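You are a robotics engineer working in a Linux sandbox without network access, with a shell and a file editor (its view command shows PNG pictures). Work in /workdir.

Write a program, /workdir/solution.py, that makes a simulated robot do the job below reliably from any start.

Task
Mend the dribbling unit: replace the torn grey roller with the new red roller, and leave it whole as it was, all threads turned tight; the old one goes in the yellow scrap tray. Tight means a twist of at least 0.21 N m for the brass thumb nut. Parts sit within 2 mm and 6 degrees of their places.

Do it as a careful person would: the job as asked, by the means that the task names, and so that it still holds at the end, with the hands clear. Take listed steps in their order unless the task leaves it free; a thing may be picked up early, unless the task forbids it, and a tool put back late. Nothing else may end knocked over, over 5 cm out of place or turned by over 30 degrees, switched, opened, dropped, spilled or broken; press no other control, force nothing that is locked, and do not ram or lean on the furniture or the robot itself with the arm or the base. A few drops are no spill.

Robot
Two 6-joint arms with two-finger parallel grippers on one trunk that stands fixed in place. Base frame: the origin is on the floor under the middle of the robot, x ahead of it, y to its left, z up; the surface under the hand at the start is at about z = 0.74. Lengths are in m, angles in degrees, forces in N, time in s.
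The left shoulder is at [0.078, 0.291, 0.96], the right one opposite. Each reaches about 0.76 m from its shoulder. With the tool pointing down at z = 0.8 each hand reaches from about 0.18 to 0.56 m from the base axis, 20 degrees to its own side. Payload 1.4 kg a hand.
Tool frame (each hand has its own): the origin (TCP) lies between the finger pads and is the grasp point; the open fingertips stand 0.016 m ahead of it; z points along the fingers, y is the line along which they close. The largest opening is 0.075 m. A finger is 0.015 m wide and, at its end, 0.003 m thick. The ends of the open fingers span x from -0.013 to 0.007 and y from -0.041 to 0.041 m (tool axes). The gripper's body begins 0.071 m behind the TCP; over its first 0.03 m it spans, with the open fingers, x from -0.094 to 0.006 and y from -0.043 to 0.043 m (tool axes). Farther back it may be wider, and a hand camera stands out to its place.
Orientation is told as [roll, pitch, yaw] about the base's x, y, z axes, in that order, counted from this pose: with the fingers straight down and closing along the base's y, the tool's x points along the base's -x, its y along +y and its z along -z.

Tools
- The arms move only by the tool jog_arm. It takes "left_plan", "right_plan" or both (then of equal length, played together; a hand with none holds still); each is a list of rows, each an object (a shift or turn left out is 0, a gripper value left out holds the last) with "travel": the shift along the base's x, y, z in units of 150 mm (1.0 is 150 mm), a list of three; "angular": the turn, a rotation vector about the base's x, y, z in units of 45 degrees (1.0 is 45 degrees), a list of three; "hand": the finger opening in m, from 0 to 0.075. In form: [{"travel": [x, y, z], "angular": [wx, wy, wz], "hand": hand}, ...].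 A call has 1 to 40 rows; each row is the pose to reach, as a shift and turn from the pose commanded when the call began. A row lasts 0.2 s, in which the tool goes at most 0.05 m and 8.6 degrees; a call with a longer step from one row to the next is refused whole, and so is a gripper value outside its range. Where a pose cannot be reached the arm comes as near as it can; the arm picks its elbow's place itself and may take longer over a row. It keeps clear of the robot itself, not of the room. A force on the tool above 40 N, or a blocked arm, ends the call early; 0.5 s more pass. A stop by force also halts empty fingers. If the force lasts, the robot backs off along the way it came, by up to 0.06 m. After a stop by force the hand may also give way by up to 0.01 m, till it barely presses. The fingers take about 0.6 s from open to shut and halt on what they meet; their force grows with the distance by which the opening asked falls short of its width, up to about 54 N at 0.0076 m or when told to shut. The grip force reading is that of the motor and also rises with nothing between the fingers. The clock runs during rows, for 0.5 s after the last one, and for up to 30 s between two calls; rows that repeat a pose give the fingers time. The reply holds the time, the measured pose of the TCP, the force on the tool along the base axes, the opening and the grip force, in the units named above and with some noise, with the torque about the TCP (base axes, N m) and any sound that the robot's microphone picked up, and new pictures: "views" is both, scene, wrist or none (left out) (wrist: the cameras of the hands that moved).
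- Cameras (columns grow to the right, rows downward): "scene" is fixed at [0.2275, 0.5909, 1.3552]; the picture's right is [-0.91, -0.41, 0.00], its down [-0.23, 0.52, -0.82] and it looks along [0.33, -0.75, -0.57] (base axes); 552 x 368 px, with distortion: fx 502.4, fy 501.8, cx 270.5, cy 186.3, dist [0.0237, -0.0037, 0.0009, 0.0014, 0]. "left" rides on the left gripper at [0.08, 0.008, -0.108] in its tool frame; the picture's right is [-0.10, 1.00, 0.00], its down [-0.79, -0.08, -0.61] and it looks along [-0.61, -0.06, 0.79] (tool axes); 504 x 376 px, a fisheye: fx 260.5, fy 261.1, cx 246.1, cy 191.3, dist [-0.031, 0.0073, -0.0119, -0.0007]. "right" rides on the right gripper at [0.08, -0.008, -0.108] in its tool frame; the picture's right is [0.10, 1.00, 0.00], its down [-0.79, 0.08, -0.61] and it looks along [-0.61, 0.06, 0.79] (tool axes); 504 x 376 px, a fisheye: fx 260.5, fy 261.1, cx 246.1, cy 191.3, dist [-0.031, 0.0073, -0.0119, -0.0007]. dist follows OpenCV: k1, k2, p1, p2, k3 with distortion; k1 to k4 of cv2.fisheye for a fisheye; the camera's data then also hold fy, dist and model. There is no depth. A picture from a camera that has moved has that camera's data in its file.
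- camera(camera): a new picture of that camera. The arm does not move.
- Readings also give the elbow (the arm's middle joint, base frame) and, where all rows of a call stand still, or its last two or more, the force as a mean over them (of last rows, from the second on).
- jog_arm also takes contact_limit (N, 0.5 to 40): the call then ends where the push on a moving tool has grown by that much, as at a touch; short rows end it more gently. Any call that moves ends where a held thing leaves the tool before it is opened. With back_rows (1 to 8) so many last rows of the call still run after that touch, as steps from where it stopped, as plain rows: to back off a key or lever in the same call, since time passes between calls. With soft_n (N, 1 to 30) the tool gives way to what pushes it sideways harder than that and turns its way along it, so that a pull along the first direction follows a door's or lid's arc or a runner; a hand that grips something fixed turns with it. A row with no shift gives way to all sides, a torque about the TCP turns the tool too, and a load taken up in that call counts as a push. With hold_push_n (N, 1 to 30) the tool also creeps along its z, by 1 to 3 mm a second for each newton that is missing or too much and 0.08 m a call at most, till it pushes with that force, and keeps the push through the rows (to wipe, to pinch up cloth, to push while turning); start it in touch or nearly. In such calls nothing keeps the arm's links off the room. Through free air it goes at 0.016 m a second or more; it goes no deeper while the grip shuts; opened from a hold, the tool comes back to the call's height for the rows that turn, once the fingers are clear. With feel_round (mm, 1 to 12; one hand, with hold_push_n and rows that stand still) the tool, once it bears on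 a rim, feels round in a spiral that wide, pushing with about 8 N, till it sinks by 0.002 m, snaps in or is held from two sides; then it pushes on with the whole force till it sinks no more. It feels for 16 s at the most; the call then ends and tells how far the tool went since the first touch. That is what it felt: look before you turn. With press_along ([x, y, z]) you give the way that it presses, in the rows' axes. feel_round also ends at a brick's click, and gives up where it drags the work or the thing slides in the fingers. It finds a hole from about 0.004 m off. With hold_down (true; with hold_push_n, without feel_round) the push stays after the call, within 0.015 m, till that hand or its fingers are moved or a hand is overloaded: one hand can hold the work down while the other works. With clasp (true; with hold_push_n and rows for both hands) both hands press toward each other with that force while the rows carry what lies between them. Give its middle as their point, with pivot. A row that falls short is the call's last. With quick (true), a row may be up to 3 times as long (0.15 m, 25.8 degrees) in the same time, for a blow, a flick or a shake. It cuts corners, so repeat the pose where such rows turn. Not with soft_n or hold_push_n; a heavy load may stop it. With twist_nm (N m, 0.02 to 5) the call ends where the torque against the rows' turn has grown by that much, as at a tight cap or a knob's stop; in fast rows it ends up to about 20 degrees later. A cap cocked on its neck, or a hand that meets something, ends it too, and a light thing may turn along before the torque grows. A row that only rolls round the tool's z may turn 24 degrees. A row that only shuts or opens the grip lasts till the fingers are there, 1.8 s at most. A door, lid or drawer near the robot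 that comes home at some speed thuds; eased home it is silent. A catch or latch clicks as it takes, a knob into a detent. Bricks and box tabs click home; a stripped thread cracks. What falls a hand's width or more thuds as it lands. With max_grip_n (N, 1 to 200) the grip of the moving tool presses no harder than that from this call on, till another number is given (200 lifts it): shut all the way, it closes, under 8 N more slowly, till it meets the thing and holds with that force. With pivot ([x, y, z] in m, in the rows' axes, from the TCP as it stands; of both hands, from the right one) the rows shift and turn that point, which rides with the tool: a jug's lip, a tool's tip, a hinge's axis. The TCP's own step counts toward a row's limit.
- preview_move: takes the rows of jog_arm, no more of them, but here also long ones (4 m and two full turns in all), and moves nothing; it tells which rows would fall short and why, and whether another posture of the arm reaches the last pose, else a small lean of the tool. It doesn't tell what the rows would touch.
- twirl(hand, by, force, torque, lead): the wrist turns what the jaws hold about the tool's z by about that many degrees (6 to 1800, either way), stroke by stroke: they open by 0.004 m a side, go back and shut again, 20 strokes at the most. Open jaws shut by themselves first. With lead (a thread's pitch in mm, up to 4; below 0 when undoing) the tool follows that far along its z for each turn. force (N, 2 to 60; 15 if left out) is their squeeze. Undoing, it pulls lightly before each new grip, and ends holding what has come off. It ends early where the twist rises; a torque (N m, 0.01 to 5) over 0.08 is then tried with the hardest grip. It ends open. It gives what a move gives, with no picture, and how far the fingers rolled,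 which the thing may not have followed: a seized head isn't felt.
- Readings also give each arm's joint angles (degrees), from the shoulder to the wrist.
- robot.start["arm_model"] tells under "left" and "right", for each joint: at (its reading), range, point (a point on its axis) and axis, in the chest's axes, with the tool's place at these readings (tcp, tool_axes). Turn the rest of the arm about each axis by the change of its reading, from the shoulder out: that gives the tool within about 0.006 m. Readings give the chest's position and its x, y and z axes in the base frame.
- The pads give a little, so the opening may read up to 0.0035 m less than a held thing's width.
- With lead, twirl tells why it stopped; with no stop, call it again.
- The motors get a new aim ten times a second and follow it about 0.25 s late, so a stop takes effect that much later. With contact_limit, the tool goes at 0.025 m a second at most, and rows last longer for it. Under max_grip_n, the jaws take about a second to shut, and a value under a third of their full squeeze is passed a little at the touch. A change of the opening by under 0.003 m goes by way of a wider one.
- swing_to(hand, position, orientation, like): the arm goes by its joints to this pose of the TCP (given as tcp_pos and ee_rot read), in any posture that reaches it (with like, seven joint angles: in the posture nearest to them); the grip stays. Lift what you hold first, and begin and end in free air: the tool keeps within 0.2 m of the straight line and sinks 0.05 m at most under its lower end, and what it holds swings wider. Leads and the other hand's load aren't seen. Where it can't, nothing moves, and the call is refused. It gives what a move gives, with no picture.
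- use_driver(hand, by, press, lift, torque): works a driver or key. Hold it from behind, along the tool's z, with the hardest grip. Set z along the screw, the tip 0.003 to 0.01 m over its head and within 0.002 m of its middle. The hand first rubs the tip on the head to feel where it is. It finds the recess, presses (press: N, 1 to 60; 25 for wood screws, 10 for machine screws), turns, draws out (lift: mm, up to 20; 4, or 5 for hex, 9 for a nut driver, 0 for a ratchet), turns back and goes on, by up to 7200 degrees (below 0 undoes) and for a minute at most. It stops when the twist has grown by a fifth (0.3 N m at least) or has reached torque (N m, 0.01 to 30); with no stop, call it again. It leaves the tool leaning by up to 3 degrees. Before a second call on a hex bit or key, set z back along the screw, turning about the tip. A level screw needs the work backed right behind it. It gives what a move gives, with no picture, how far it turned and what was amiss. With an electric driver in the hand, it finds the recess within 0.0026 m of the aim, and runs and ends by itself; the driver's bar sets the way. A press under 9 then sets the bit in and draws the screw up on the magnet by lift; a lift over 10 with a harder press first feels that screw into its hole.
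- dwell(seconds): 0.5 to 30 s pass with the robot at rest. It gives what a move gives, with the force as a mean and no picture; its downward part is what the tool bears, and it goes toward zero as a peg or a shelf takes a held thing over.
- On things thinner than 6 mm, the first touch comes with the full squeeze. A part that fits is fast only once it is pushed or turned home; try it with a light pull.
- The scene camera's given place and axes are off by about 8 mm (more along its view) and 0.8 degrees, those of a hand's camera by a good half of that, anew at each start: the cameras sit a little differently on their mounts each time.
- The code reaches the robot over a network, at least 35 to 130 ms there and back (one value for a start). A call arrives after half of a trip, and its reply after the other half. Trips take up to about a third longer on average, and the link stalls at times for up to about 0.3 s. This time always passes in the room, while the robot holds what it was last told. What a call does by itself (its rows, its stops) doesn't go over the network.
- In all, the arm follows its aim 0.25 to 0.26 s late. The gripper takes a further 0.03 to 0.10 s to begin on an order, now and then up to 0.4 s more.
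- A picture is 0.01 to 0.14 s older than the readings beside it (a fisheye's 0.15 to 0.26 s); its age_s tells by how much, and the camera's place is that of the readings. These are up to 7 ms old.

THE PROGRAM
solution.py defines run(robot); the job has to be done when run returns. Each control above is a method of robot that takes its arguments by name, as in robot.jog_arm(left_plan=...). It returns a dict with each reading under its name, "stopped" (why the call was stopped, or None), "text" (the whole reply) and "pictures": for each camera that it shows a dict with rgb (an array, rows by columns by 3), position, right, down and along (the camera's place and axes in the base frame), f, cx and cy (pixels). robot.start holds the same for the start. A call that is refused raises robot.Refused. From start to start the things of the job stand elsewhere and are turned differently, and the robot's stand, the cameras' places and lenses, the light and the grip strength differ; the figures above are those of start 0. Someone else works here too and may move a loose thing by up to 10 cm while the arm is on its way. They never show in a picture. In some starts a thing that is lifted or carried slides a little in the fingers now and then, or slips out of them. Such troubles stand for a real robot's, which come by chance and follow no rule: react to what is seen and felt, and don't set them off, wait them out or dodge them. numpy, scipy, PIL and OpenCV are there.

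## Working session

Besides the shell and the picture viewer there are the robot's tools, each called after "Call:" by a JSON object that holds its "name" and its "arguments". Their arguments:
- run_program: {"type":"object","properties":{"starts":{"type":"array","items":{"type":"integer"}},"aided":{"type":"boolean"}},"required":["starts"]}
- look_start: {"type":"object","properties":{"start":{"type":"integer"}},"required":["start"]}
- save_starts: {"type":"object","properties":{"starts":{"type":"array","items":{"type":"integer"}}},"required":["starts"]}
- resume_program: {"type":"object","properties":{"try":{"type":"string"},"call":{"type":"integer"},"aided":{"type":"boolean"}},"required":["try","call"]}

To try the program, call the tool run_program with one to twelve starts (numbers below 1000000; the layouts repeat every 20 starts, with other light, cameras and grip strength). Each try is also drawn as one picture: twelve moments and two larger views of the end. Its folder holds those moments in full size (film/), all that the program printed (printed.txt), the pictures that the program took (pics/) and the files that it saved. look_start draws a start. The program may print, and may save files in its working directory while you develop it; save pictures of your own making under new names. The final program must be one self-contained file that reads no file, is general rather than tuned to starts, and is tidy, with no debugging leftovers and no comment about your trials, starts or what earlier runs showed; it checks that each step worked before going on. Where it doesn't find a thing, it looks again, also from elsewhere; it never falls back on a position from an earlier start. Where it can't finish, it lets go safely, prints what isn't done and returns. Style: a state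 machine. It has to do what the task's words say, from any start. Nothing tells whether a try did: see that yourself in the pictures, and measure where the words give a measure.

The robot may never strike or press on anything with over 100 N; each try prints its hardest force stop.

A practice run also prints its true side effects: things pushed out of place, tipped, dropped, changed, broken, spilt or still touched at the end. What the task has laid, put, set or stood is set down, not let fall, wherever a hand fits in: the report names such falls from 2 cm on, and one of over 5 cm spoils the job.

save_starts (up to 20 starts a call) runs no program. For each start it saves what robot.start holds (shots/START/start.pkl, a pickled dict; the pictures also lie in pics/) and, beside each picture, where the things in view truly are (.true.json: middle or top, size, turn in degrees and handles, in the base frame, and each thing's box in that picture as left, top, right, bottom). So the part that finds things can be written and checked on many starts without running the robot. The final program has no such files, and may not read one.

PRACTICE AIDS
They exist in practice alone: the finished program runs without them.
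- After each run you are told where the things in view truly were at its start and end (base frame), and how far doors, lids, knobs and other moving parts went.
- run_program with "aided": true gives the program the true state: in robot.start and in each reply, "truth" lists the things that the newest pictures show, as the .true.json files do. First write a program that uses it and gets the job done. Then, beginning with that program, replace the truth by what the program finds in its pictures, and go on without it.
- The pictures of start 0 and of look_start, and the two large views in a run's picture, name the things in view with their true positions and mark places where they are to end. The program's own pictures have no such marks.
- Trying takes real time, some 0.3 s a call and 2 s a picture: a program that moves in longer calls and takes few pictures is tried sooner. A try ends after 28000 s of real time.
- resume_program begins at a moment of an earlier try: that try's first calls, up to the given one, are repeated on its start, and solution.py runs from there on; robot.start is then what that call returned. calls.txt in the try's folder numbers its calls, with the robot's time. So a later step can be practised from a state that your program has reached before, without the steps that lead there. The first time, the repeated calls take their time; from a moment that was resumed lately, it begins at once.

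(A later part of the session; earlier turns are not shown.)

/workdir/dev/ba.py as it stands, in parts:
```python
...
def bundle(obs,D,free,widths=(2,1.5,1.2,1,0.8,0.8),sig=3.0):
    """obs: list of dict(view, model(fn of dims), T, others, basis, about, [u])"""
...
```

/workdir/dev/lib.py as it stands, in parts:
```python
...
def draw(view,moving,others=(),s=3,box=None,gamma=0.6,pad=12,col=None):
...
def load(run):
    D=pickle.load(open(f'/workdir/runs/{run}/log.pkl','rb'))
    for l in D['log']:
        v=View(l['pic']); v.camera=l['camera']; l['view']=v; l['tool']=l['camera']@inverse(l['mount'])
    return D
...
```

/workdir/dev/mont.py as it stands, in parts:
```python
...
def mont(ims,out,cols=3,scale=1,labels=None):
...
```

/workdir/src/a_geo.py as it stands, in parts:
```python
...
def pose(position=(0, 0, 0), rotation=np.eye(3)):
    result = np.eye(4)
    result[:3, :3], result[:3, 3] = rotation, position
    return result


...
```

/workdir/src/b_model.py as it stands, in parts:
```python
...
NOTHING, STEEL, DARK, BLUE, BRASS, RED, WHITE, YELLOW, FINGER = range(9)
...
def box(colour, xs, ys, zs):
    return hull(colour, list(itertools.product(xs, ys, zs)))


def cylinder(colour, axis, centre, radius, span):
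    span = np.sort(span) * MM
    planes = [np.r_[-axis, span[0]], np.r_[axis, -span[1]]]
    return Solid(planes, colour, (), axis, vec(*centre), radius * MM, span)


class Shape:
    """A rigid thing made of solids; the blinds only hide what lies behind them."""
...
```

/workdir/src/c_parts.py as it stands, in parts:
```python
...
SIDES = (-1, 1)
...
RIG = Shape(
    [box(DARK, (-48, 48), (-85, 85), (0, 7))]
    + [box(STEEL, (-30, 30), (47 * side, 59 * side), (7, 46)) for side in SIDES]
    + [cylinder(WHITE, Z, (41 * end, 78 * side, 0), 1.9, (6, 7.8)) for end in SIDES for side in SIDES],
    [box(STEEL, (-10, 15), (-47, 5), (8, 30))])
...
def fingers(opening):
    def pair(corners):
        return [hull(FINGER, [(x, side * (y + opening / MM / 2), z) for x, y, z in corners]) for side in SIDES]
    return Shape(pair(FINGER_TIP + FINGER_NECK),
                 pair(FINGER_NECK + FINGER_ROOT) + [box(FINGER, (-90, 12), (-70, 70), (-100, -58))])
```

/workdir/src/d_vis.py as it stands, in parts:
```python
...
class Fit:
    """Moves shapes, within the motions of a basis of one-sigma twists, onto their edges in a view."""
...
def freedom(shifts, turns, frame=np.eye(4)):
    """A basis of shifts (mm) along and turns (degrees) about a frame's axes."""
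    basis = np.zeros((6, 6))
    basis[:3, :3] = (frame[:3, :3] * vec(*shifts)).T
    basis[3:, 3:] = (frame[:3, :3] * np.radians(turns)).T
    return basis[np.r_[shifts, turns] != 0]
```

```bash
cd /workdir && cat src/d_vis.py src/e_arm.py
```

```text
# ------------------------------------------------------------------------------------ vision

def ramp(values, low, high):
    return np.clip((values - low) / (high - low), 0, 1).astype(np.float32)


def sample(image, pixels):
    pixels = pixels.astype(np.float32)
    return cv2.remap(image, pixels[..., 0], pixels[..., 1], cv2.INTER_LINEAR,
                     borderMode=cv2.BORDER_REPLICATE)


class View:
    """One picture with its lens, its colour maps and the camera's pose."""

    def __init__(self, picture):
        self.focal = np.array([picture["f"], picture["fy"]])
        self.centre = np.array([picture["cx"], picture["cy"]])
        self.dist, self.fisheye = picture["dist"], picture["model"] == "fisheye"
        axes = np.array([picture["right"], picture["down"], picture["along"]]).T
        self.camera = pose(picture["position"], Rotation.from_matrix(axes).as_matrix())
        rgb = picture["rgb"].astype(np.float32)
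        top, low = rgb.max(axis=2), rgb.min(axis=2)
        grey = np.median(rgb[(top - low < 0.2 * top) & (low > 0.8 * np.percentile(low, 70))], axis=0)
        self.rgb = rgb = rgb * (150 / grey)
        red, green, blue = cv2.split(rgb)
        total = red + green + blue + 15
        self.light = 0.3 * red + 0.55 * green + 0.15 * blue
        self.tint = {BLUE: ramp((blue - red) / total, 0.06, 0.18),
                     BRASS: ramp((green - blue) / total, 0.07, 0.17) * ramp(red - green, -8, 0),
                     RED: ramp((red - green) / total, 0.14, 0.26) * ramp((green - blue) / total, 0.15, 0.1)}
        self.tint[YELLOW] = self.tint[BRASS]
        self.plain = 1 - np.maximum.reduce(list(self.tint.values()))
        layers = cv2.GaussianBlur(cv2.merge([self.light, 0.4 * (red - green), 0.4 * (blue - green)]), (0, 0), 0.5)
        self.slopes = [cv2.Sobel(layers, cv2.CV_32F, dx, 1 - dx, scale=0.125) for dx in (1, 0)]
        self.level = cv2.blur(self.light, (7, 7)) + 25
        dark = ndimage.label(top < 14)[0]
        rim = np.isin(dark, dark[[0, 0, -1, -1], [0, -1, 0, -1]]) & (dark > 0)
        self.valid = cv2.erode((~rim).astype(np.float32), np.ones((7, 7)), borderValue=0)

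    def stretch(self, x):
        k, square = self.dist, x * x
        if self.fisheye:
            return 1 + square * (k[0] + square * (k[1] + square * (k[2] + square * k[3])))
        return 1 + square * (k[0] + square * (k[1] + square * k[4]))

    def pixels(self, points):
        """Where points in the camera's own axes fall in the picture."""
        radius = np.hypot(points[..., 0], points[..., 1]) + 1e-12
        x = np.minimum(np.arctan2(radius, points[..., 2]), 1.3)
        x = x if self.fisheye else np.tan(x)
        return self.centre + self.focal * points[..., :2] * (x * self.stretch(x) / radius)[..., None]

    def rays(self, pixels):
        flat = (np.asarray(pixels, float) - self.centre) / self.focal
        radius = x = np.linalg.norm(flat, axis=-1) + 1e-12
        for _ in range(8):
            x = radius / self.stretch(np.minimum(x, 1.3))
        angle = x if self.fisheye else np.arctan(x)
        return np.concatenate([flat * (np.sin(angle) / radius)[..., None], np.cos(angle)[..., None]], -1)

    def project(self, points):
        return self.pixels(apply(inverse(self.camera), points))

    def on_level(self, pixels, height):
        """Where the rays through these pixels meet a level plane."""
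        rays, eye = self.rays(pixels) @ self.camera[:3, :3].T, self.camera[:3, 3]
        return eye + rays * ((height - eye[2]) / np.minimum(rays[..., 2], -1e-3))[..., None]

    def local(self, scene):
        back = inverse(self.camera)
        return [(shape, back @ frame) for shape, frame in scene]

    def visible(self, points, scene):
        """Which of these points lie in the picture, hidden by nothing in the scene."""
        points = apply(inverse(self.camera), points)
        depth = cast(self.local(scene), unit_vector(points))[0]
        inside = sample(self.valid, self.pixels(points)[None])[0] > 0.99
        return inside & (depth > np.linalg.norm(points, axis=1) - 1.2 * MM)

    def likeness(self, colours, others, pixels):
        """How well the picture shows each colour, given the colour across the edge."""
        tints = {colour: sample(image, pixels) for colour, image in self.tint.items()}
        result = sample(self.plain, pixels)
        result[colours == NOTHING] = 1
        for colour, values in tints.items():
            own, beside = colours == colour, (colours == NOTHING) & (others == colour)
            result[own], result[beside] = values[own], 1 - values[beside]
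        return result


class Edges:
    """The visible edge points of some shapes, and the picture's edges found across each."""

    def __init__(self, view, moving, others, reach):
        scene = moving + others
        points, tangents = [], []
        for shape, frame in moving:
            spots, along = shape.edge_points((inverse(frame) @ view.camera)[:3, 3])
            points.append(apply(frame, spots))
            tangents.append(along @ frame[:3, :3].T)
        points, tangents = np.vstack(points), np.vstack(tangents)
        pixels = view.project(points)
        along = view.project(points + 0.1 * MM * tangents) - pixels
        normals = unit_vector(along[:, ::-1] * [1, -1])
        sides = [cast(view.local(scene), view.rays(pixels + sign * normals))[1] for sign in (-1.5, 1.5)]
        keep = view.visible(points, scene) & ((sides[0] != NOTHING) | (sides[1] != NOTHING))
        fingers = (sides[0] == FINGER).astype(int) + (sides[1] == FINGER)
        keep &= fingers == (moving[0][0].solids[0].colour == FINGER)
        self.view, self.index = view, np.flatnonzero(keep)
        self.points, self.pixels, self.normals = points[keep], pixels[keep], normals[keep]
        self.sides = [side[keep] for side in sides]
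        self.weights = (np.clip(np.linalg.norm(along[keep], axis=1) / 0.15, 0, 1)
                        * np.where(self.sides[0] == self.sides[1], 0.4, 1.0))
        self.steps = np.arange(-reach - 0.5, reach + 0.75, 0.5)
        if keep.any():
            self.measure()

    def measure(self):
        view, normals = self.view, self.normals[:, None, :]
        pixels = self.pixels[:, None, :] + self.steps[None, :, None] * normals
        dx, dy = (sample(slope, pixels) for slope in view.slopes)
        across = dx * normals[..., :1] + dy * normals[..., 1:]
        slope = np.linalg.norm(across, axis=2)
        aslant = np.linalg.norm(dy * normals[..., :1] - dx * normals[..., 1:], axis=2)
        strength = np.maximum(slope - aslant, 0) / sample(view.level, pixels)
        score = strength ** 2 / (strength ** 2 + 0.035 ** 2) * sample(view.valid, pixels)
        for sign, (own, other) in zip((-1, 1), (self.sides, self.sides[::-1])):
            score *= 0.1 + 0.9 * view.likeness(own, other, pixels + 2 * sign * normals)
            darker = np.isin(own, (DARK, FINGER)) & np.isin(other, (NOTHING, WHITE))
            score[darker] *= across[darker, :, 0] * sign < 0
        before, here, after = slope[:, :-2], slope[:, 1:-1], slope[:, 2:]
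        self.scores = score[:, 1:-1] * ((here > before) & (here >= after))
        self.scores *= here / (ndimage.maximum_filter1d(here, 13, axis=1) + 1e-6)
        self.steps = self.steps[1:-1]
        self.places = self.steps + 0.25 * (before - after) / np.minimum(before - 2 * here + after, -1e-6)

    def rates(self, basis, about):
        """Pixels across each edge for one unit of each motion in the basis."""
        moved = [self.points + 0.01 * (twist[:3] + np.cross(twist[3:], self.points - about)) for twist in basis]
        return ((self.view.project(np.array(moved)) - self.pixels) * self.normals).sum(axis=2).T / 0.01

    def nearest(self, expected, width):
        """The best edge near each expected place, and how much it counts."""
        worth = self.scores * np.exp(-0.5 * (np.clip(self.places - expected[:, None], -99, 99) / width) ** 2)
        rows, best = np.arange(len(worth)), worth.argmax(axis=1)
        return np.clip(self.places[rows, best], -99, 99), worth[rows, best]

    def search(self, rates, start, random):
        """The motion, of many tried, that lays most of the model's edges on the picture's."""
        spread, best = np.ones(len(start)), np.zeros(len(start))
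        rows = np.arange(len(rates))[::1 + len(rates) // 400]
        gaps = self.steps[:, None] - self.steps[None, :]
        for width in (3.0, 2.2, 1.6, 1.2, 1.0):
            table = (self.scores[rows, :, None] * np.exp(-0.5 * (gaps / width) ** 2)).max(axis=1)
            table[:, [0, -1]] = 0
            trials = best + np.r_[[0 * best], random.normal(size=(1500, len(best)))] * spread
            columns = np.clip(np.rint(2 * (trials @ rates[rows].T - self.steps[0])), 0, len(gaps) - 1)
            worth = table[np.arange(len(rows)), columns.astype(int)] @ self.weights[rows]
            worth = worth / self.weights[rows].sum() - 0.002 * ((trials + start) ** 2).sum(axis=1)
            elite = trials[np.argsort(-worth)[:30]]
            best, spread = elite[0], 1.2 * elite.std(axis=0) + 0.03
        return best


class Fit:
    """Moves shapes, within the motions of a basis of one-sigma twists, onto their edges in a view."""

    def __init__(self, view, moving, others, basis, about, reaches=(14, 7, 3, 3)):
        self.motion, self.match, self.count = np.eye(4), 0.0, 0.0
        self.amounts, self.spread = np.zeros(len(basis)), np.eye(len(basis))
        random = np.random.default_rng(0)
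        for reach in reaches:
            edges = Edges(view, [(shape, self.motion @ frame) for shape, frame in moving], others, reach)
            if len(edges.points) < 12:
                self.match = 0.0
                return
            rates = edges.rates(basis, about + self.amounts @ basis[:, :3])
            step = edges.search(rates, self.amounts, random) if reach > 4 else 0 * self.amounts
            for width in (1.8, 1.4, 1.0, 0.8, 0.8):
                places, worth = edges.nearest(rates @ step, width)
                weighted = rates.T * worth * edges.weights
                self.spread = np.linalg.inv(weighted @ rates + np.eye(len(step)))
                step = self.spread @ (weighted @ places - self.amounts)
            self.amounts = self.amounts + step
            self.motion = nudged(np.eye(4), self.amounts @ basis, about)
            self.count = float(worth @ edges.weights)
            self.match = self.count / edges.weights.sum()


def freedom(shifts, turns, frame=np.eye(4)):
    """A basis of shifts (mm) along and turns (degrees) about a frame's axes."""
    basis = np.zeros((6, 6))
    basis[:3, :3] = (frame[:3, :3] * vec(*shifts)).T
    basis[3:, 3:] = (frame[:3, :3] * np.radians(turns)).T
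    return basis[np.r_[shifts, turns] != 0]


# -------------------------------------------------------------------------------------- arms

ROW_SHIFT, ROW_TURN = 0.15, np.radians(45)
JOINTS = [0, 1, 3, 4, 5, 6]
FRICTION = np.radians([0.05, 0.25, 0.2, 0.5, 0.45, 0.45])
LAG_ROWS = np.array([0, 0, 0, 0.44, 0.44, 0.44])
JOINT_STEP = np.radians([7, 6, 8, 6, 9, 13])


class Trouble(Exception):
    """A step did not work; the text says what."""


class Linkage:
    """One arm's joints, from the model that the robot gives."""

    def __init__(self, model, chest):
        self.zero = np.radians(model["at"])[JOINTS]
        self.limits = np.radians(model["range"])[JOINTS].T
        self.points = apply(chest, np.array(model["point"])[JOINTS])
        self.axes = unit_vector(np.array(model["axis"])[JOINTS] @ chest[:3, :3].T)
        self.tool = chest @ pose(model["tcp"], Rotation.from_matrix(np.array(model["tool_axes"]).T).as_matrix())

    def forward(self, angles):
        """The tool's pose, its twist for each joint's turn, and the joints' places."""
        frame, points, axes = np.eye(4), [], []
        for point, axis, rotation in zip(self.points, self.axes, turn(self.axes * (angles - self.zero)[:, None])):
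            points.append(apply(frame, point))
            axes.append(frame[:3, :3] @ axis)
            frame = frame @ pose(point - rotation @ point, rotation)
        tool, points, axes = frame @ self.tool, np.array(points), np.array(axes)
        return tool, np.vstack([np.cross(axes, tool[:3, 3] - points).T, axes.T]), points

    def solve(self, goal, angles=None):
        """Joint angles for a pose, or None where it is out of reach."""
        if angles is None:
            angles = np.radians([0, 45, 75, 45, 90, 0])
        scale = np.array([1, 1, 1, 0.2, 0.2, 0.2])
        for _ in range(30):
            tool, rates, _ = self.forward(angles)
            error, rates = scale * difference(goal, tool), scale[:, None] * rates
            if norm(error) < 0.02 * MM:
                return angles
            step = np.linalg.solve(rates.T @ rates + 1e-5 * np.eye(6), rates.T @ error)
            angles = np.clip(angles + step * min(1, 0.4 / np.abs(step).max()), *self.limits)
            angles[2] = max(angles[2], np.radians(16))
        return None

    def ease(self, goal):
        """Degrees by which the joints stay clear of their ends and of a stretched elbow."""
        angles = self.solve(goal)
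        if angles is None:
            return -90.0
        return float(np.degrees(min(np.min(angles - self.limits[0]), np.min(self.limits[1] - angles),
                                    angles[2] - np.radians(30))))


class Hand:
    """One arm with its gripper and camera. Poses are true ones unless named read or aim."""

    def __init__(self, robot, name):
        self.robot, self.name = robot, name
        start = robot.start
        self.linkage = Linkage(start["arm_model"][name],
                               pose(start["chest position"], np.array(start["chest axes"]).T))
        self.note(start)
        self.aim, self.target, self.lead = self.read, self.angles, np.zeros(6)
        self.mount = inverse(self.read) @ View(start["pictures"][name]).camera
        self.sightings = []

    def note(self, reply):
        def get(key):
            return np.array(reply[f"{self.name}_{key}"])
        axes = Rotation.from_euler("xyz", get("ee_rot"), degrees=True).as_matrix() @ FINGERS_DOWN
        self.read = pose(get("tcp_pos"), axes)
        self.angles = np.radians(get("joint angles"))[JOINTS]
        self.force, self.torque = get("ft_force"), get("torque")
        self.opening, self.squeeze = float(get("opening")), float(get("grip_force"))
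        self.reply = reply

    def error_at(self, frame):
        """How the true pose differs from the read one, as seen in the poses most like this."""
        if not self.sightings:
            return np.zeros(6)
        frames, errors = zip(*self.sightings)
        gaps = np.array([norm(difference(frame, other) * [1, 1, 1, 0.1, 0.1, 0.1]) for other in frames])
        weights = (gaps + 0.015) ** -4
        return weights @ np.array(errors) / weights.sum()

    def as_true(self, read):
        return nudged(read, self.error_at(read))

    def as_read(self, goal):
        return nudged(goal, -self.error_at(goal))

    @property
    def pose(self):
        return self.as_true(self.read)

    @property
    def goal(self):
        return self.as_true(self.linkage.forward(self.target)[0])

    def joints(self, goal, near=None):
        angles = self.linkage.solve(self.as_read(goal), near)
        if angles is None:
            raise Trouble(f"the {self.name} hand cannot reach {goal[:3, 3].round(3)}")
        return angles

    def rows(self, path, step=0.03, pace=1.0, start=None):
        """Joint angles, row by row, along closely spaced poses, with no joint going too fast."""
        chain = [self.target if start is None else start]
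        for goal in path:
            chain.append(self.joints(goal, chain[-1]))
        places = np.array([self.linkage.forward(angles)[0][:3, 3] for angles in chain])
        costs = np.maximum((np.abs(np.diff(chain, axis=0)) / JOINT_STEP).max(axis=1) / pace,
                           np.linalg.norm(np.diff(places, axis=0), axis=1) / step)
        done = np.r_[0, np.cumsum(costs + 1e-6)]
        marks = np.linspace(0, done[-1], int(np.ceil(done[-1])) + 1)[1:]
        return list(np.array([np.interp(marks, done, column) for column in np.transpose(chain)]).T)

    def line(self, goal):
        """Poses on the straight way to a goal, turned as the joints would turn."""
        start, end = self.goal, self.joints(goal)
        count = int(np.ceil(np.abs(end - self.target).max() / 0.08 + 1e-6))
        path = []
        for share in np.arange(1, count) / count:
            swung = self.as_true(self.linkage.forward(self.target + share * (end - self.target))[0])
            straight = pose(start[:3, 3] + share * (goal - start)[:3, 3], swung[:3, :3])
            path.append(straight if self.linkage.ease(self.as_read(straight)) > 0 else swung)
        return path + [goal]

    def play(self, rows, openings=None, **options):
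        """Sends rows of joint angles, each led by the joint's friction and lag; tells of a stop."""
        rows = [self.target] + list(rows)
        if norm(rows[-1] - rows[-2]) > 1e-6:
            rows.append(rows[-1])
        aims, leads, plan = [self.aim], [self.lead], []
        slow = any(key in options for key in ("contact_limit", "hold_push_n"))
        for index, (before, angles) in enumerate(zip(rows, rows[1:])):
            leads.append(np.clip(leads[-1] + 1.5 * (angles - before), -FRICTION, FRICTION))
            aims.append(self.linkage.forward(angles + leads[-1] + LAG_ROWS * (angles - before))[0])
            twist, step = difference(aims[-1], self.aim), difference(aims[-1], aims[-2])
            plan.append({"travel": (twist[:3] / ROW_SHIFT).tolist(), "angular": (twist[3:] / ROW_TURN).tolist()})
            if openings is not None:
                plan[-1]["hand"] = float(openings[min(index, len(openings) - 1)])
            if not slow and (norm(step[:3]) > 0.048 or norm(step[3:]) > np.radians(8.4)):
                options["quick"] = True
        reply = self.robot.jog_arm(**{f"{self.name}_plan": plan}, **options)
        self.note(reply)
        self.aim, self.target, self.lead = aims[-1], rows[-1], leads[-1]
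        short = [key for key in reply if key.startswith(f"{self.name} hand")]
        if reply["stopped"] and "row's line" in reply["stopped"]:
            row = min(int(re.search(r"row (\d+)", reply["stopped"]).group(1)), len(plan))
            way = unit_vector((aims[-1] - aims[0])[:3, 3])
            self.aim, self.lead = shifted(aims[row], way * (way @ (self.read - aims[row])[:3, 3])), leads[row]
        elif reply["stopped"] or short:
            self.aim, self.lead = self.read, np.zeros(6)
        if reply["stopped"] or short:
            angles = self.linkage.solve(self.aim, self.angles)
            self.target = (self.angles if angles is None else angles) - self.lead
        return reply["stopped"] or (short[0] if short else None)

    def move(self, goal, step=0.03, opening=None, pace=1.0, **options):
        rows = self.rows(self.line(goal), step, pace)
        for first in range(0, len(rows), 39):
            stopped = self.play(rows[first:first + 39], None if opening is None else [opening], **options)
            if stopped:
                return stopped
        return None

    def grip(self, opening, rows=2, **options):
        return self.play([self.target] * rows, [opening], **options)

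    def look(self):
        self.note(self.robot.dwell(seconds=0.5))
        reply = self.robot.camera(camera=self.name)
        view = View(reply["pictures"][self.name])
        view.camera = self.pose @ self.mount
        return view

    def own(self):
        return [(fingers(self.opening), self.pose)]

    def calibrate(self, view):
        """Finds where the camera truly sits, from the fingertips in its picture."""
        tool = self.pose
        fit = Fit(view, self.own(), [], freedom((4, 4, 4), (0.1, 0.1, 0.1), tool), view.camera[:3, 3], (24, 12, 6, 3, 3))
        if fit.match > 0.6:
            self.mount = inverse(fit.motion @ tool) @ view.camera
        return fit.match

    def locate(self, view, scene, others=(), shift=5, degrees=2, reaches=(20, 10, 5, 3, 3)):
        tool = self.pose
        fit = Fit(view, scene, self.own() + list(others), freedom([shift] * 3, [degrees] * 3), tool[:3, 3], reaches)
        if fit.match > 0.4:
            view.camera = inverse(fit.motion) @ view.camera
            self.sightings = [(frame, error) for frame, error in self.sightings
                              if norm(difference(self.read, frame) * [1, 1, 1, 0.1, 0.1, 0.1]) > 0.025]
            self.sightings.append((self.read, difference(inverse(fit.motion) @ tool, self.read)))
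        return fit
```

```bash
cd /workdir && cat dev/tlib.py dev/p10.py dev/lib.py dev/ba.py dev/ba2.py dev/mont.py dev/crop.py dev/mk.sh; nproc; free -g
```

```text
import pickle,time
np.set_printoptions(precision=2,suppress=True,linewidth=200,formatter={'float':lambda x:'%6.2f'%x})
LOG=[]
def fmt(tw): return np.r_[tw[:3]*1000,np.degrees(tw[3:])]
def truth(rep,name): return [t for t in rep['truth'] if t['name']==name and 'centre' in t]
_look=Hand.look
def look(self,tag=''):
    self.note(self.robot.dwell(seconds=0.5))
    reply=self.robot.camera(camera=self.name)
    view=View(reply['pictures'][self.name]); view.camera=self.pose@self.mount
    self.truth=reply.get('truth')
    LOG.append(dict(hand=self.name,tag=tag,pic=reply['pictures'][self.name],read=self.read,aim=self.aim,angles=self.angles,opening=self.opening,force=self.force,torque=self.torque,mount=self.mount,truth=self.truth,view=view))
    return view
Hand.look=look
def save(robot):
    for l in LOG:
        if 'view' in l: l['camera']=l.pop('view').camera
    pickle.dump(dict(log=LOG,calls=CALLS,start={k:v for k,v in robot.start.items() if k!='pictures'}),open('log.pkl','wb'))
def whole(U): return [(RIG,U),(BRIDGE,U@pose(vec(17,0,46)))]+[(NUT,U@pose(STUDS[s]+Z*BRIDGE_TOP)) for s in SIDES]
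def held(point,yaw,lean,G=vec(0.5,0,11)):
    R=tool_axes(yaw,lean); return pose(point-R@G,R)
def prepare(robot):
    H={n:Hand(robot,n) for n in ('left','right')}
    for n,s in (('left',1),('right',-1)):
        h=H[n]; h.move(pose([0.24,0.36*s,0.97],tool_axes(0,5))); h.move(pose([0.24,0.36*s,0.90],tool_axes(0,-5)))
        print(n,h.calibrate(h.look('cal')),h.mount[:3,3]*1000)
    return H
def unit_true(robot):
    return pose(np.array(truth(robot.start,'blue clamp bridge')[0]['centre'])-vec(1,0,57))
def st(h,tag=''):
    print(tag,'t%.0f'%h.reply['clock'],'lag',fmt(difference(h.pose,h.goal)),'F',h.force,'T',h.torque,'o %.1f'%(h.opening*1000),h.squeeze,h.reply['stopped'] or '',[f'{k}: {v}' for k,v in h.reply.items() if not k.startswith(('left_','right_','chest','left joints','right joints')) and k not in('stopped','text','clock','truth','pictures')] or '')
def tr(rep,name): return [(t['centre'],t['yaw'],t['tilt']) for t in truth(rep,name)]
def arc(h,c,y0,y1,lean,pace=1.0):
    n=int(np.ceil(abs(y1-y0)/4))
    return h.rows([held(c,y0+(y1-y0)*k/n,lean) for k in range(0,n+1)],pace=pace)
Hand.offset=property(lambda s:s.error_at(s.read))
class Counted:
    def __init__(s,robot,n=0): s.r=robot; s.n=n; s.start=robot.start; s.Refused=robot.Refused; s.t={}
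    def __getattr__(s,k):
        f=getattr(s.r,k)
        def g(**kw):
            t=time.time(); r=f(**kw); s.n+=1; s.t[k]=s.t.get(k,0)+time.time()-t; return r
        return g
def ckpt(robot,name,H,**extra):
    pickle.dump((robot.n,{n:{k:v for k,v in h.__dict__.items() if k not in('robot','linkage')} for n,h in H.items()},{n:h.linkage.__dict__ for n,h in H.items()},extra),open(f'/workdir/ckpt/{name}.pkl','wb'))
    print('CKPT',name,robot.n,{k:round(v) for k,v in robot.t.items()})
def restore(robot,name):
    n,HH,LL,extra=pickle.load(open(f'/workdir/ckpt/{name}.pkl','rb')); robot=Counted(robot,n); H={}
    for k in HH:
        h=Hand.__new__(Hand); h.__dict__.update(HH[k]); h.robot=robot; h.linkage=Linkage.__new__(Linkage); h.linkage.__dict__.update(LL[k]); H[k]=h
    return robot,H,extra

CALLS=[]
_play=Hand.play
def play(self,goals,openings=None,**o):
    r=_play(self,goals,openings,**o)
    CALLS.append(dict(hand=self.name,n=len(goals),target=self.target,aim=self.aim,lead=self.lead,read=self.read,force=self.force,torque=self.torque,opening=self.opening,squeeze=self.squeeze,clock=self.reply['clock'],truth=self.reply.get('truth'),text=self.reply['text'],offset=self.offset))
    return r
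Hand.play=play
def nuts(h): return [(t['centre'],t['yaw'],t['tilt']) for t in truth(h.reply,'brass thumb nut')]
def near(h,c): return min(truth(h.reply,'brass thumb nut'),key=lambda t:norm(np.array(t['centre'])-c))
def window(h,c,lean,span=124):
    ok=[y for y in range(-150,151,2) if h.linkage.ease(h.as_read(held(c,y,lean)))>16]
    d=c-h.linkage.points[0]; rad=np.degrees(np.arctan2(d[1],d[0]))
    mid=np.clip(rad,ok[0]+span/2,ok[-1]-span/2) if ok[-1]-ok[0]>span else (ok[0]+ok[-1])/2
    half=min(span,ok[-1]-ok[0])/2
    return mid-half,mid+half
def unscrew(h,U,side,scene,old,back_deg):
    lean=30; c=apply(U,STUDS[side]+Z*0.0655); y0,y1=window(h,c,lean); print('window',y0,y1)
    h.move(held(c+Z*0.04,(y0+y1)/2,lean),opening=0.0375); f=h.locate(h.look(),scene,old,8,3,(40,24,12,6,3,3)); print(f.match,fmt(h.offset))
    h.move(held(c+Z*0.018,y0,lean)); f=h.locate(h.look(),scene,old); print(f.match,fmt(h.offset))
    h.move(held(c,y0,lean),step=0.008); st(h,'down')
    total=0; last=near(h,c)['yaw']; est=0
    for k in range(30):
        h.play([h.target]+arc(h,c,y0,y1,lean,1.3),[0.018]); st(h,'turn%d'%k); T=near(h,c)
        step=(T['yaw']-last)%360; total+=step; last=T['yaw']; est+=y1-y0
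        print('     ',T['centre'],T['tilt'],'turns %.2f est %.2f'%(total/360,est/360),step)
        if h.reply['stopped'] or h.opening<0.024: raise Trouble('stopped')
        c[2]=U[2,3]+0.0655+min(est/360,6)*MM
        if est>6.1*360:
            z=h.read[2,3]; h.move(held(c+Z*0.012,y1,lean),step=0.004); st(h,'pull'); print((h.read[2,3]-z)*1000,near(h,c)['centre'])
            if h.read[2,3]-z>0.006: break
            h.move(held(c,y1,lean),step=0.004)
        if k==0: h.grip(0.0375); f=h.locate(h.look(),scene,old); print(f.match,fmt(h.offset))
        h.play([h.target]+arc(h,c,y1,y0,lean,back_deg),[0.0375]); st(h,'back'); T=near(h,c)
        step=wrap(T['yaw']-last); total+=step; last=T['yaw']
        if step: print('      moved back',step)
    h.move(held(c+Z*0.035,y1,lean),step=0.006); st(h,'lift'); print(nuts(h)); h.look('nut in hand')
def put(h,g,opening,press=0.004):
    h.move(shifted(g,Z*0.1)); h.move(shifted(g,Z*0.015)); h.move(shifted(g,-Z*0.01),step=0.003,contact_limit=4); st(h,'put'); print(fmt(difference(h.pose,g))); h.grip(opening); 
    h.move(shifted(g,Z*0.05)); st(h,'after'); h.look('put'); print([(t['name'][:9],t['centre'],t['yaw'],t['tilt']) for t in h.truth if 'tilt' in t][:5]); h.move(shifted(g,Z*0.11))
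def run(robot):
  robot=Counted(robot)
  try:
    H=prepare(robot); U=unit_true(robot); h=H['left']; old=[(OLD_ROLLER,U@pose(ROLLER_SEAT))]; W=whole(U); o=U[:3,3]
    unscrew(h,U,1,W,old,1.0); put(h,held(o+vec(-110,40,9.5),-20,30),0.045)
    unscrew(h,U,-1,W[:3],old,1.0); put(h,held(o+vec(-110,-20,9.5),-20,30),0.045)
    b=apply(U,vec(17,0,64.5))
    h.move(held(b+Z*0.04,0,30),opening=0.07); f=h.locate(h.look('bridge'),W[:2],old); print(f.match,fmt(h.offset))
    ckpt(robot,'nutsoff%d'%(o[0]*100),H,U=U)
    h.move(held(b,0,30),step=0.01); st(h,'at rib'); h.grip(0.04); st(h,'gripped'); h.look('bridge gripped')
    for z in (6,12,20,40):
        h.move(held(b+Z*z*MM,0,30),step=0.004); st(h,'up'); print(truth(h.reply,'blue clamp bridge'))
    h.look('bridge in hand')
    put(h,held(o+vec(-130,-120,18.5),0,30),0.07)
    r=apply(U,ROLLER_SEAT)
    for y,l,dz in ((0,30,70),(-50,20,70),(30,30,60),(-90,25,45)):
        h.move(held(r+Z*dz*MM,y,l),opening=0.04); f=h.locate(h.look('roller in'),W[:1],old); print(f.match,fmt(h.offset))
    g=held(r,-90,25,vec(0,0,8))
    h.move(g,step=0.01); st(h,'at roller'); h.grip(0.018); st(h,'gripped'); h.look('roller gripped')
    for z in (6,12,20,40):
        h.move(shifted(g,Z*z*MM),step=0.004); st(h,'up'); print(truth(h.reply,'torn grey roller'))
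    h.look('roller in hand')
    put(h,held(o+vec(-190,40,13),-90,25,vec(0,0,8)),0.045)
    for p,y,l in (((-10,0,110),0,30),((0,-52,75),-20,30),((0,52,75),-20,30),((0,0,90),-90,25),((0,30,80),50,30),((10,0,90),-60,10),((20,-30,75),-90,35)):
        g=held(apply(U,vec(*p)),y,l)
        if h.linkage.ease(h.as_read(g))<5: continue
        h.move(g,opening=0.075); f=h.locate(h.look('bare'),W[:1]); print(f.match,fmt(h.offset))
    ckpt(robot,'bare%d'%(o[0]*100),H,U=U)
  finally:
    save(robot)
import glob,pickle,sys
for _f in sorted(glob.glob('/workdir/src/[a-y]_*.py')): exec(compile(open(_f).read(),_f,'exec'))
from mont import mont
np.set_printoptions(precision=2,suppress=True,linewidth=200)
def draw(view,moving,others=(),s=3,box=None,gamma=0.6,pad=12,col=None):
    im=(255*np.clip(view.rgb[:,:,::-1]/255.,0,1)**gamma).astype(np.uint8)
    e=Edges(view,list(moving),list(others),3)
    if box is None:
        if len(e.pixels)==0: box=(0,0,504,376)
        else:
            lo=np.maximum(e.pixels.min(0)-pad,0).astype(int);hi=(e.pixels.max(0)+pad).astype(int); box=(*lo,*hi)
    x0,y0,x1,y1=box
    c=cv2.resize(im[y0:y1,x0:x1],None,fx=s,fy=s,interpolation=cv2.INTER_CUBIC)
    if len(e.pixels):
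      pl,w=e.nearest(np.zeros(len(e.pixels)),0.8)
      for p,ww in zip(e.pixels,w):
        q=((p-[x0,y0]+.5)*s-.5)*16
        cv2.circle(c,(int(q[0]),int(q[1])),14,col or ((0,255,0) if ww>0.3 else (0,0,255)),-1,cv2.LINE_AA,4)
    return c
def load(run):
    D=pickle.load(open(f'/workdir/runs/{run}/log.pkl','rb'))
    for l in D['log']:
        v=View(l['pic']); v.camera=l['camera']; l['view']=v; l['tool']=l['camera']@inverse(l['mount'])
    return D
def ortho(view,origin,u,v,ur,vr,s=8,gamma=0.7,step=5):
    us=np.arange(ur[0],ur[1],1/s); vs=np.arange(vr[0],vr[1],1/s)
    P=origin+us[None,:,None]*u*MM+vs[:,None,None]*v*MM
    px=view.project(P).astype(np.float32)
    im=cv2.remap((255*np.clip(view.rgb[:,:,::-1]/255.,0,1)**gamma).astype(np.uint8),px[...,0],px[...,1],cv2.INTER_CUBIC)
    for a in range(int(np.ceil(ur[0]/step))*step,int(ur[1]),step):
        x=int((a-ur[0])*s); cv2.line(im,(x,im.shape[0]-8),(x,im.shape[0]),(0,255,255),1)
        if a%(2*step)==0: cv2.putText(im,str(a),(x-10,im.shape[0]-10),0,0.4,(0,255,255),1)
        for b in range(int(np.ceil(vr[0]/step))*step,int(vr[1]),step): cv2.circle(im,(x,int((b-vr[0])*s)),1,(0,0,255),-1)
    for b in range(int(np.ceil(vr[0]/step))*step,int(vr[1]),step):
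        if b%(2*step)==0: cv2.putText(im,str(b),(2,int((b-vr[0])*s)+4),0,0.4,(0,255,255),1)
    return im
from lib import *
def tool_of(r,h): return pose(r[h+'_tcp_pos'],Rotation.from_euler('xyz',r[h+'_ee_rot'],degrees=True).as_matrix()@FINGERS_DOWN)
def bundle(obs,D,free,widths=(2,1.5,1.2,1,0.8,0.8),sig=3.0):
    """obs: list of dict(view, model(fn of dims), T, others, basis, about, [u])"""
    D=dict(D); D0=dict(D); K=len(free)
    for w in widths:
        H=np.eye(K)/sig**2; g=np.array([(D0[k]-D[k]) for k in free])/sig**2; back=[]; cache={}
        for o in obs:
            o.setdefault('u',np.zeros(len(o['basis'])))
            key=o['model']
            if key not in cache: cache[key]=[key(D)]+[key({**D,k:D[k]+1e-4}) for k in free]
            ms=cache[key]; v=o['view']
            T=nudged(np.eye(4),o['u']@o['basis'],o['about'])@o['T']; o['Tf']=T
            e=Edges(v,[(ms[0],T)],o['others'],5)
            eye=(inverse(T)@v.camera)[:3,3]
            Jd=[]
            n0=len(ms[0].edge_points(eye)[0])
            for m in ms[1:]:
                P=m.edge_points(eye)[0]
                if len(P)!=n0: print('topology',free[len(Jd)]); Jd.append(np.zeros(len(e.points))); continue
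                Jd.append(((v.project(apply(T,P[e.index]))-e.pixels)*e.normals).sum(1)/1e-4)
            Jd=np.array(Jd).T; Ju=e.rates(o['basis'],o['about'])
            pl,wo=e.nearest(np.zeros(len(Jd)),w); W=wo*e.weights; o['match']=W.sum()/e.weights.sum()
            A=(Ju.T*W)@Ju+np.eye(Ju.shape[1]); B=(Ju.T*W)@Jd; a=(Ju.T*W)@pl-o['u']; Ai=np.linalg.inv(A)
            H+=(Jd.T*W)@Jd-B.T@Ai@B; g+=(Jd.T*W)@pl-B.T@Ai@a; back.append((Ai,B,a))
        dd=np.linalg.solve(H,g)
        for k,x in zip(free,dd): D[k]+=x
        for o,(Ai,B,a) in zip(obs,back): o['u']=o['u']+Ai@(a-B@dd)
        print(w,np.mean([o['match'] for o in obs]).round(3))
    sd=np.sqrt(np.diag(np.linalg.inv(H)))
    print(', '.join(f'{k}={D[k]:.2f}({s:.2f})' for k,s in zip(free,sd)))
    return D
from ba import *
from ba1 import D,model,fingers
L=[l for l in pickle.load(open('../runs/003_start2/log.pkl','rb')) if l['cam']=='left']
D.update(nz0=61.5,nz1=71,rz=68.5)
U=pose([0.49,0.05,0.74]); obs=[]
for l in L:
    v=View(l['pic']); tool=tool_of(l['read'],'left'); oth=[(fingers(0.075),tool)]; B=freedom((8,8,8),(3,3,3))
    f=Fit(v,[(model(D),U)],oth,B,tool[:3,3],(24,12,6,3,3))
    obs.append(dict(view=v,model=model,T=U,others=oth,basis=B,about=tool[:3,3],u=f.amounts))
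D=bundle(obs,D,[k for k in D if k not in('az','nx')],(2,2,1.5,1.5,1.2,1.2,1,0.8,0.8))
for o in obs: print(o['u']*[8,8,8,3,3,3])
mont([draw(o['view'],[(model(D),o['Tf'])],o['others'],3) for o in [obs[i] for i in (2,3,6,8)]],'../v/a.png',2)
import cv2,numpy as np,sys,glob
def mont(ims,out,cols=3,scale=1,labels=None):
    ims=[cv2.resize(i,None,fx=scale,fy=scale,interpolation=cv2.INTER_CUBIC) if scale!=1 else i.copy() for i in ims]
    H=max(i.shape[0] for i in ims);W=max(i.shape[1] for i in ims)
    cols=min(cols,len(ims)); rows=(len(ims)+cols-1)//cols
    M=np.zeros((rows*H,cols*W,3),np.uint8)
    for k,i in enumerate(ims):
        cv2.putText(i,str(labels[k] if labels else k),(4,18),0,0.6,(0,255,0),2)
        M[k//cols*H:k//cols*H+i.shape[0],k%cols*W:k%cols*W+i.shape[1]]=i
    cv2.imwrite(out,M)
if __name__=='__main__':
    fs=sys.argv[3:]
    mont([cv2.imread(f) for f in fs],'/workdir/v/a.png',int(sys.argv[1]),float(sys.argv[2]),[f.split('/')[-1][:-4] for f in fs])
import cv2,numpy as np,sys
from mont import mont
def crop(f,x0,y0,x1,y1,s,gamma=0.6,grid=False):
    im=cv2.imread(f) if isinstance(f,str) else f
    im=(255*(im/255.)**gamma).astype(np.uint8)
    c=cv2.resize(im[y0:y1,x0:x1],None,fx=s,fy=s,interpolation=cv2.INTER_CUBIC)
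    if grid:
        for x in range((x0+9)//10*10,x1,10):
            X=int((x-x0+.5)*s); cv2.line(c,(X,0),(X,6),(0,255,255),1)
            if x%20==0: cv2.putText(c,str(x),(X-12,18),0,0.4,(0,255,255),1)
        for y in range((y0+9)//10*10,y1,10):
            Y=int((y-y0+.5)*s); cv2.line(c,(0,Y),(6,Y),(0,255,255),1)
            if y%20==0: cv2.putText(c,str(y),(8,Y+4),0,0.4,(0,255,255),1)
    return c
#!/bin/bash
cd /workdir; cat src/[a-e]_*.py dev/tlib.py dev/$1 > solution.py
2
               total        used        free      shared  buff/cache   available
Mem:               3           0           3           0           0           3
Swap:              0           0           0
```

View /workdir/start0/pics/000_scene.png

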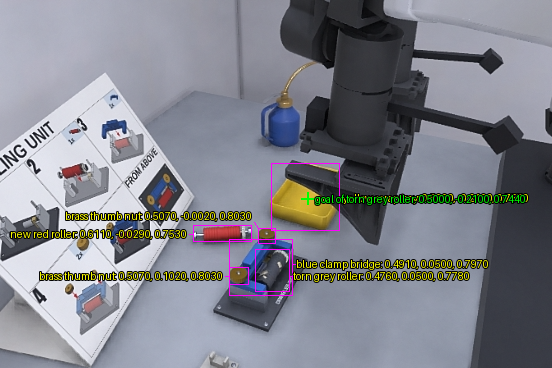

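```bash
cd /workdir/dev && cat > q8.py <<'EOF'
from lib import *
D=load('014_start7'); L=D['log']
U=pose([0.54,0.10,0.74])
for i,l in enumerate(L): print(i,l['tag'],l['hand'],(l['tool'][:3,3]-U[:3,3])*1000,round(l['opening']*1000,1))
ims=[]
for i in (23,24,25,26,27,28):
    l=L[i]; ims.append(draw(l['view'],[(RIG,U)],[(fingers(l['opening']),l['tool'])],3,pad=0)[:520,:700])
mont(ims,'../v/a.png',3)
EOF
python3 q8.py
```

```text
0 cal left [-298.6  260.6  159.2] 75.1
1 cal right [-300.6 -460.9  158.6] 75.0
2  left [ 13.6   51.99 119.79] 38.1
3  left [17.08 56.05 92.14] 38.1
4  left [14.11 49.35 74.63] 37.5
5 nut in hand left [ 13.72  49.28 117.8 ] 26.6
6 put left [-115.55   40.86   69.89] 44.6
7  left [ 13.13 -50.32 115.06] 37.5
8  left [ 16.44 -47.99  92.87] 37.5
9  left [ 13.1  -53.77  74.57] 37.6
10 nut in hand left [  9.71 -52.12 115.08] 26.1
11 put left [-114.86  -18.76   69.89] 44.9
12 bridge left [ 10.11  -1.77 114.77] 70.3
13 bridge gripped left [14.2   0.69 74.11] 50.9
14 bridge in hand left [ 11.53   0.75 112.57] 50.9
15 put left [-134.75 -120.2    78.64] 70.1
16 roller in left [-16.71   0.75 117.49] 40.0
17 roller in left [-16.68   0.31 117.26] 40.0
18 roller in left [-17.84  -1.64 104.91] 40.0
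19 roller in left [-12.96   2.94  90.3 ] 40.0
20 roller gripped left [-8.94  1.85 46.25] 35.8
21 roller in hand left [-14.56   2.56  85.32] 24.5
22 put left [-190.55   44.43   70.86] 44.5
23 bare left [-13.33   0.4  120.08] 74.4
24 bare left [ -5.5  -50.63  84.61] 74.4
25 bare left [-8.04 17.48 87.04] 74.0
26 bare left [ -0.34   6.27 101.17] 74.7
27 bare left [-2.65 26.23 87.92] 74.7
28 bare left [ 20.75 -25.31  80.68] 74.7
```

View /workdir/v/a.png

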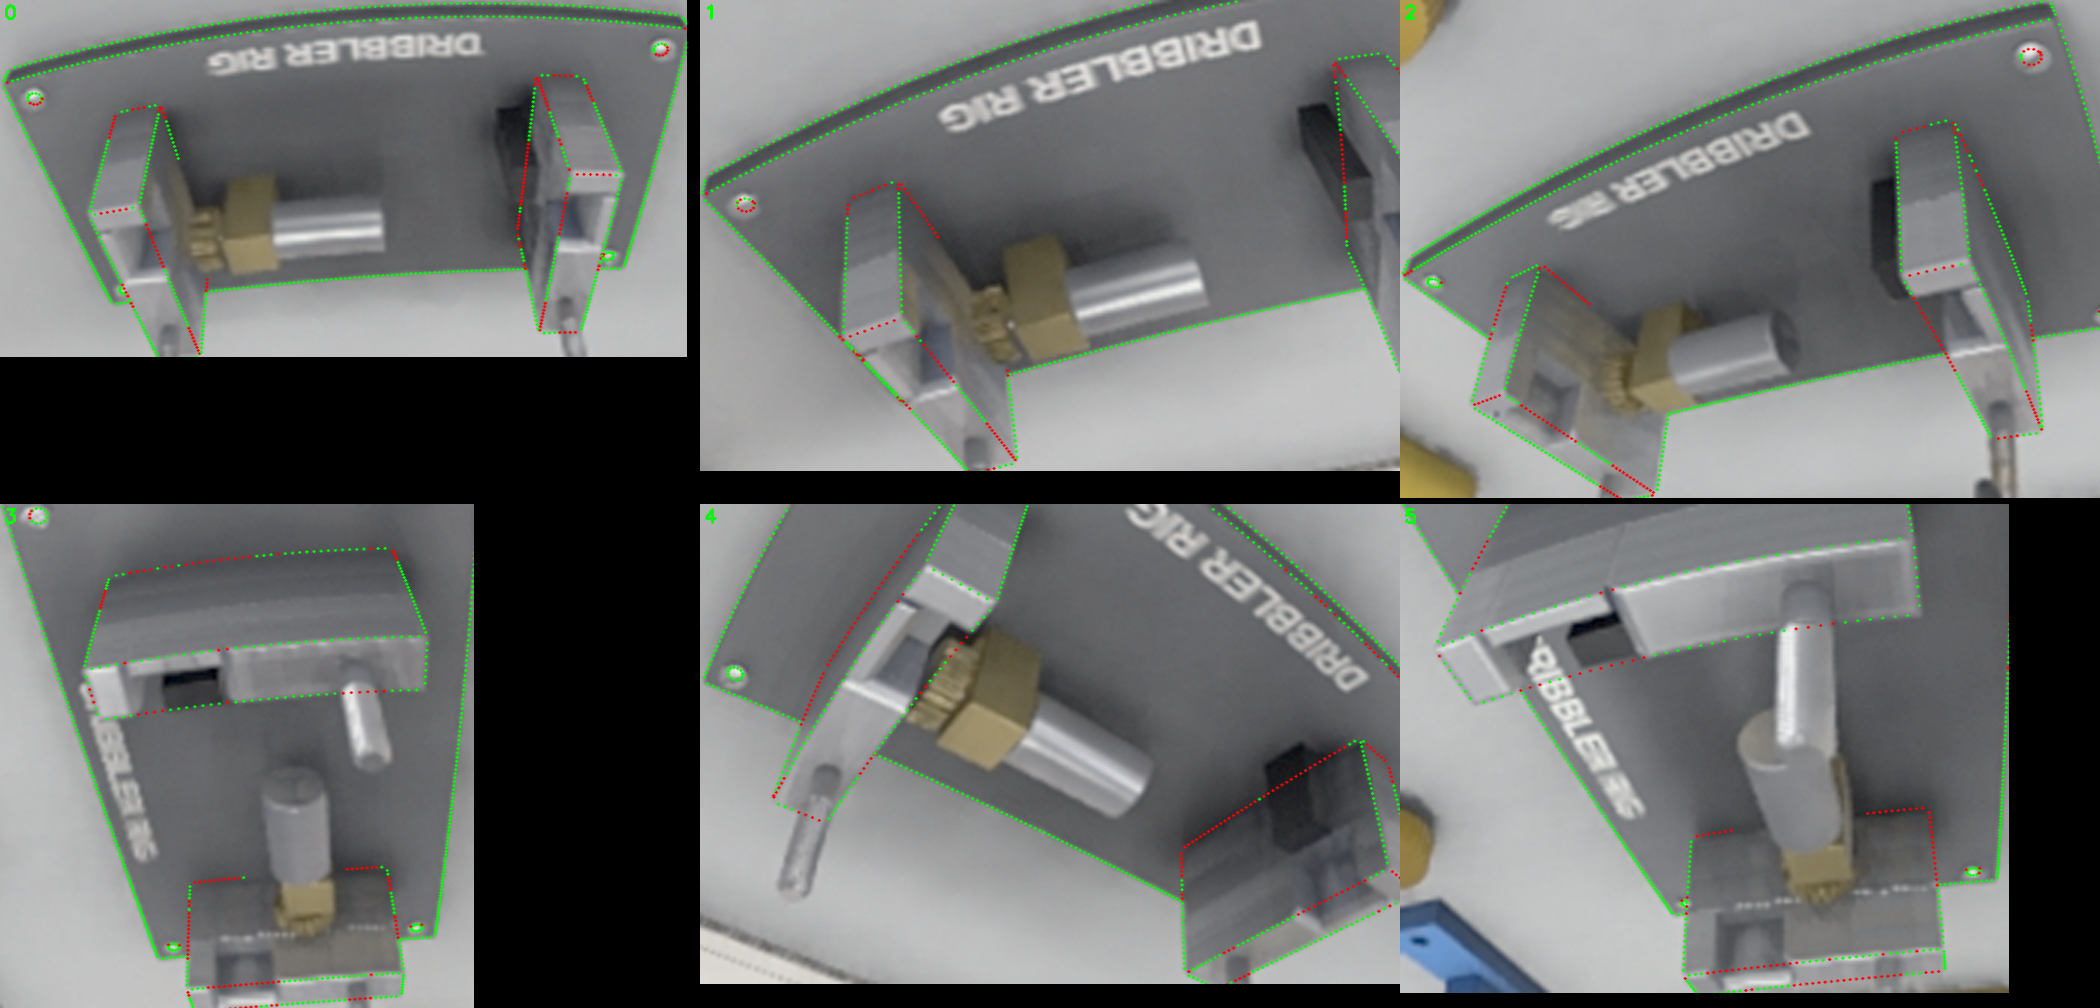

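```bash
cd /workdir/dev && cat > ba4.py <<'EOF'
from ba import *
R=load('014_start7'); L=R['log']
U=pose([0.54,0.10,0.74])
D=dict(px=48,py=85,pz=7,cx=30,cy0=47,cy1=59,cz=46,k0=-23.5,k1=-4.5,wy=56,fz=30,sx=17,sy=52.3,sr=2.6,sz=70,
       gx0=-2,gx1=11,gy0=-37,gy1=-25,gz=31,gz0=17,mx=5,mz=24,mr=6,my=3,bx0=-19,bx1=-9,by=40,bz=30,ny0=-45.5,ny1=-39.5,nr=7)
def model(D):
    g=D.get; S=[box(DARK,(-g('px'),g('px')),(-g('py'),g('py')),(0,g('pz')))]
    for s in SIDES:
        ys=(g('cy0')*s,g('cy1')*s)
        S+=[box(STEEL,(-g('cx'),g('k0')),ys,(g('pz'),g('cz'))),box(STEEL,(g('k1'),g('cx')),ys,(g('pz'),g('cz'))),
            box(STEEL,(-26,0),ys,(g('pz'),g('fz'))),box(STEEL,(-26,0),(g('wy')*s,g('cy1')*s),(20,g('cz'))),
            cylinder(WHITE,Z,(g('sx'),g('sy')*s,0),g('sr'),(44,g('sz')))]
    S+=[cylinder(WHITE, Z, (41 * end, 78 * side, 0), 1.9, (6, 7.8)) for end in SIDES for side in SIDES]
    S+=[box(BRASS,(g('gx0'),g('gx1')),(g('gy0'),g('gy1')),(g('gz0'),g('gz'))),cylinder(WHITE,Y,(g('mx'),0,g('mz')),g('mr'),(-27,g('my'))),
        box(DARK,(g('bx0'),g('bx1')),(g('by'),48),(6,g('bz'))),cylinder(BRASS,Y,(g('mx'),0,g('mz')),g('nr'),(g('ny0'),g('ny1')))]
    return Shape(S)
if __name__=='__main__':
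  obs=[]
  for i in range(23,29):
    l=L[i]; v=l['view']; oth=[(fingers(l['opening']),l['tool'])]; B=freedom((4,4,4),(2,2,2))
    f=Fit(v,[(model(D),U)],oth,B,l['tool'][:3,3],(12,6,3,3)); print(f.match,f.amounts*[4,4,4,2,2,2])
    obs.append(dict(view=v,model=model,T=U,others=oth,basis=B,about=l['tool'][:3,3],u=f.amounts))
  D=bundle(obs,D,[k for k in D if k not in('py',)],(3,3,2,2,1.5,1.5,1.2,1.2,1,0.8,0.8))
  for o in obs: print(o['u']*[4,4,4,2,2,2],o['match'])
  pickle.dump(D,open('rigD.pkl','wb'))
  mont([draw(o['view'],[(model(D),o['Tf'])],o['others'],3,pad=0)[:620,:700] for o in obs],'../v/a.png',3)
EOF
time python3 ba4.py | grep -v topo
```

```text
0.623804120975023 [-0.09 -0.02 -0.05  0.   -0.04 -0.02]
0.5603873465453458 [-0.08 -0.05 -0.06 -0.   -0.08  0.03]
0.6076307754774161 [-0.1  -0.05 -0.16 -0.02 -0.13 -0.04]
0.5578953767338444 [0.23 0.01 0.02 0.01 0.11 0.02]
0.5287791632922634 [-0.09  0.01 -0.13  0.01 -0.09 -0.05]
0.4841928826797936 [-0.13  0.06  0.28 -0.07 -0.1  -0.04]
3 0.703
3 0.718
2 0.694
2 0.695
1.5 0.677
1.5 0.678
1.2 0.661
1.2 0.661
1 0.646
0.8 0.624
0.8 0.625
px=47.74(0.06), pz=6.89(0.12), cx=29.93(0.07), cy0=47.20(0.06), cy1=59.19(0.07), cz=45.18(0.13), k0=-22.67(0.16), k1=-5.52(0.17), wy=56.09(0.13), fz=28.68(0.29), sx=17.04(0.09), sy=52.16(0.07), sr=2.86(0.04), sz=70.39(0.21), gx0=-1.12(0.33), gx1=12.10(0.24), gy0=-34.82(0.22), gy1=-21.93(0.25), gz=32.27(0.28), gz0=14.91(1.27), mx=1.84(0.12), mz=25.22(0.17), mr=5.35(0.07), my=5.99(0.17), bx0=-16.65(0.38), bx1=-4.82(0.37), by=42.07(0.21), bz=28.40(0.65), ny0=-43.54(0.48), ny1=-36.99(0.39), nr=6.12(0.26)
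[-0.75 -0.04  0.14  0.01 -0.3   0.  ] 0.6933156761119935
[-0.61  0.03  0.18 -0.04 -0.3  -0.12] 0.6275375467617191
[-0.72 -0.16  0.51  0.1  -0.19  0.13] 0.6529050286363892
[ 0.19 -0.26  0.8   0.27  0.09 -0.05] 0.5998358288579588
[-0.2   0.26  0.54 -0.17  0.04 -0.11] 0.6144759566648361
[-0.14 -0.28  0.76  0.15 -0.14 -0.12] 0.5635006334164625
real	2m15.378s
user	2m17.664s
sys	0m0.915s
```

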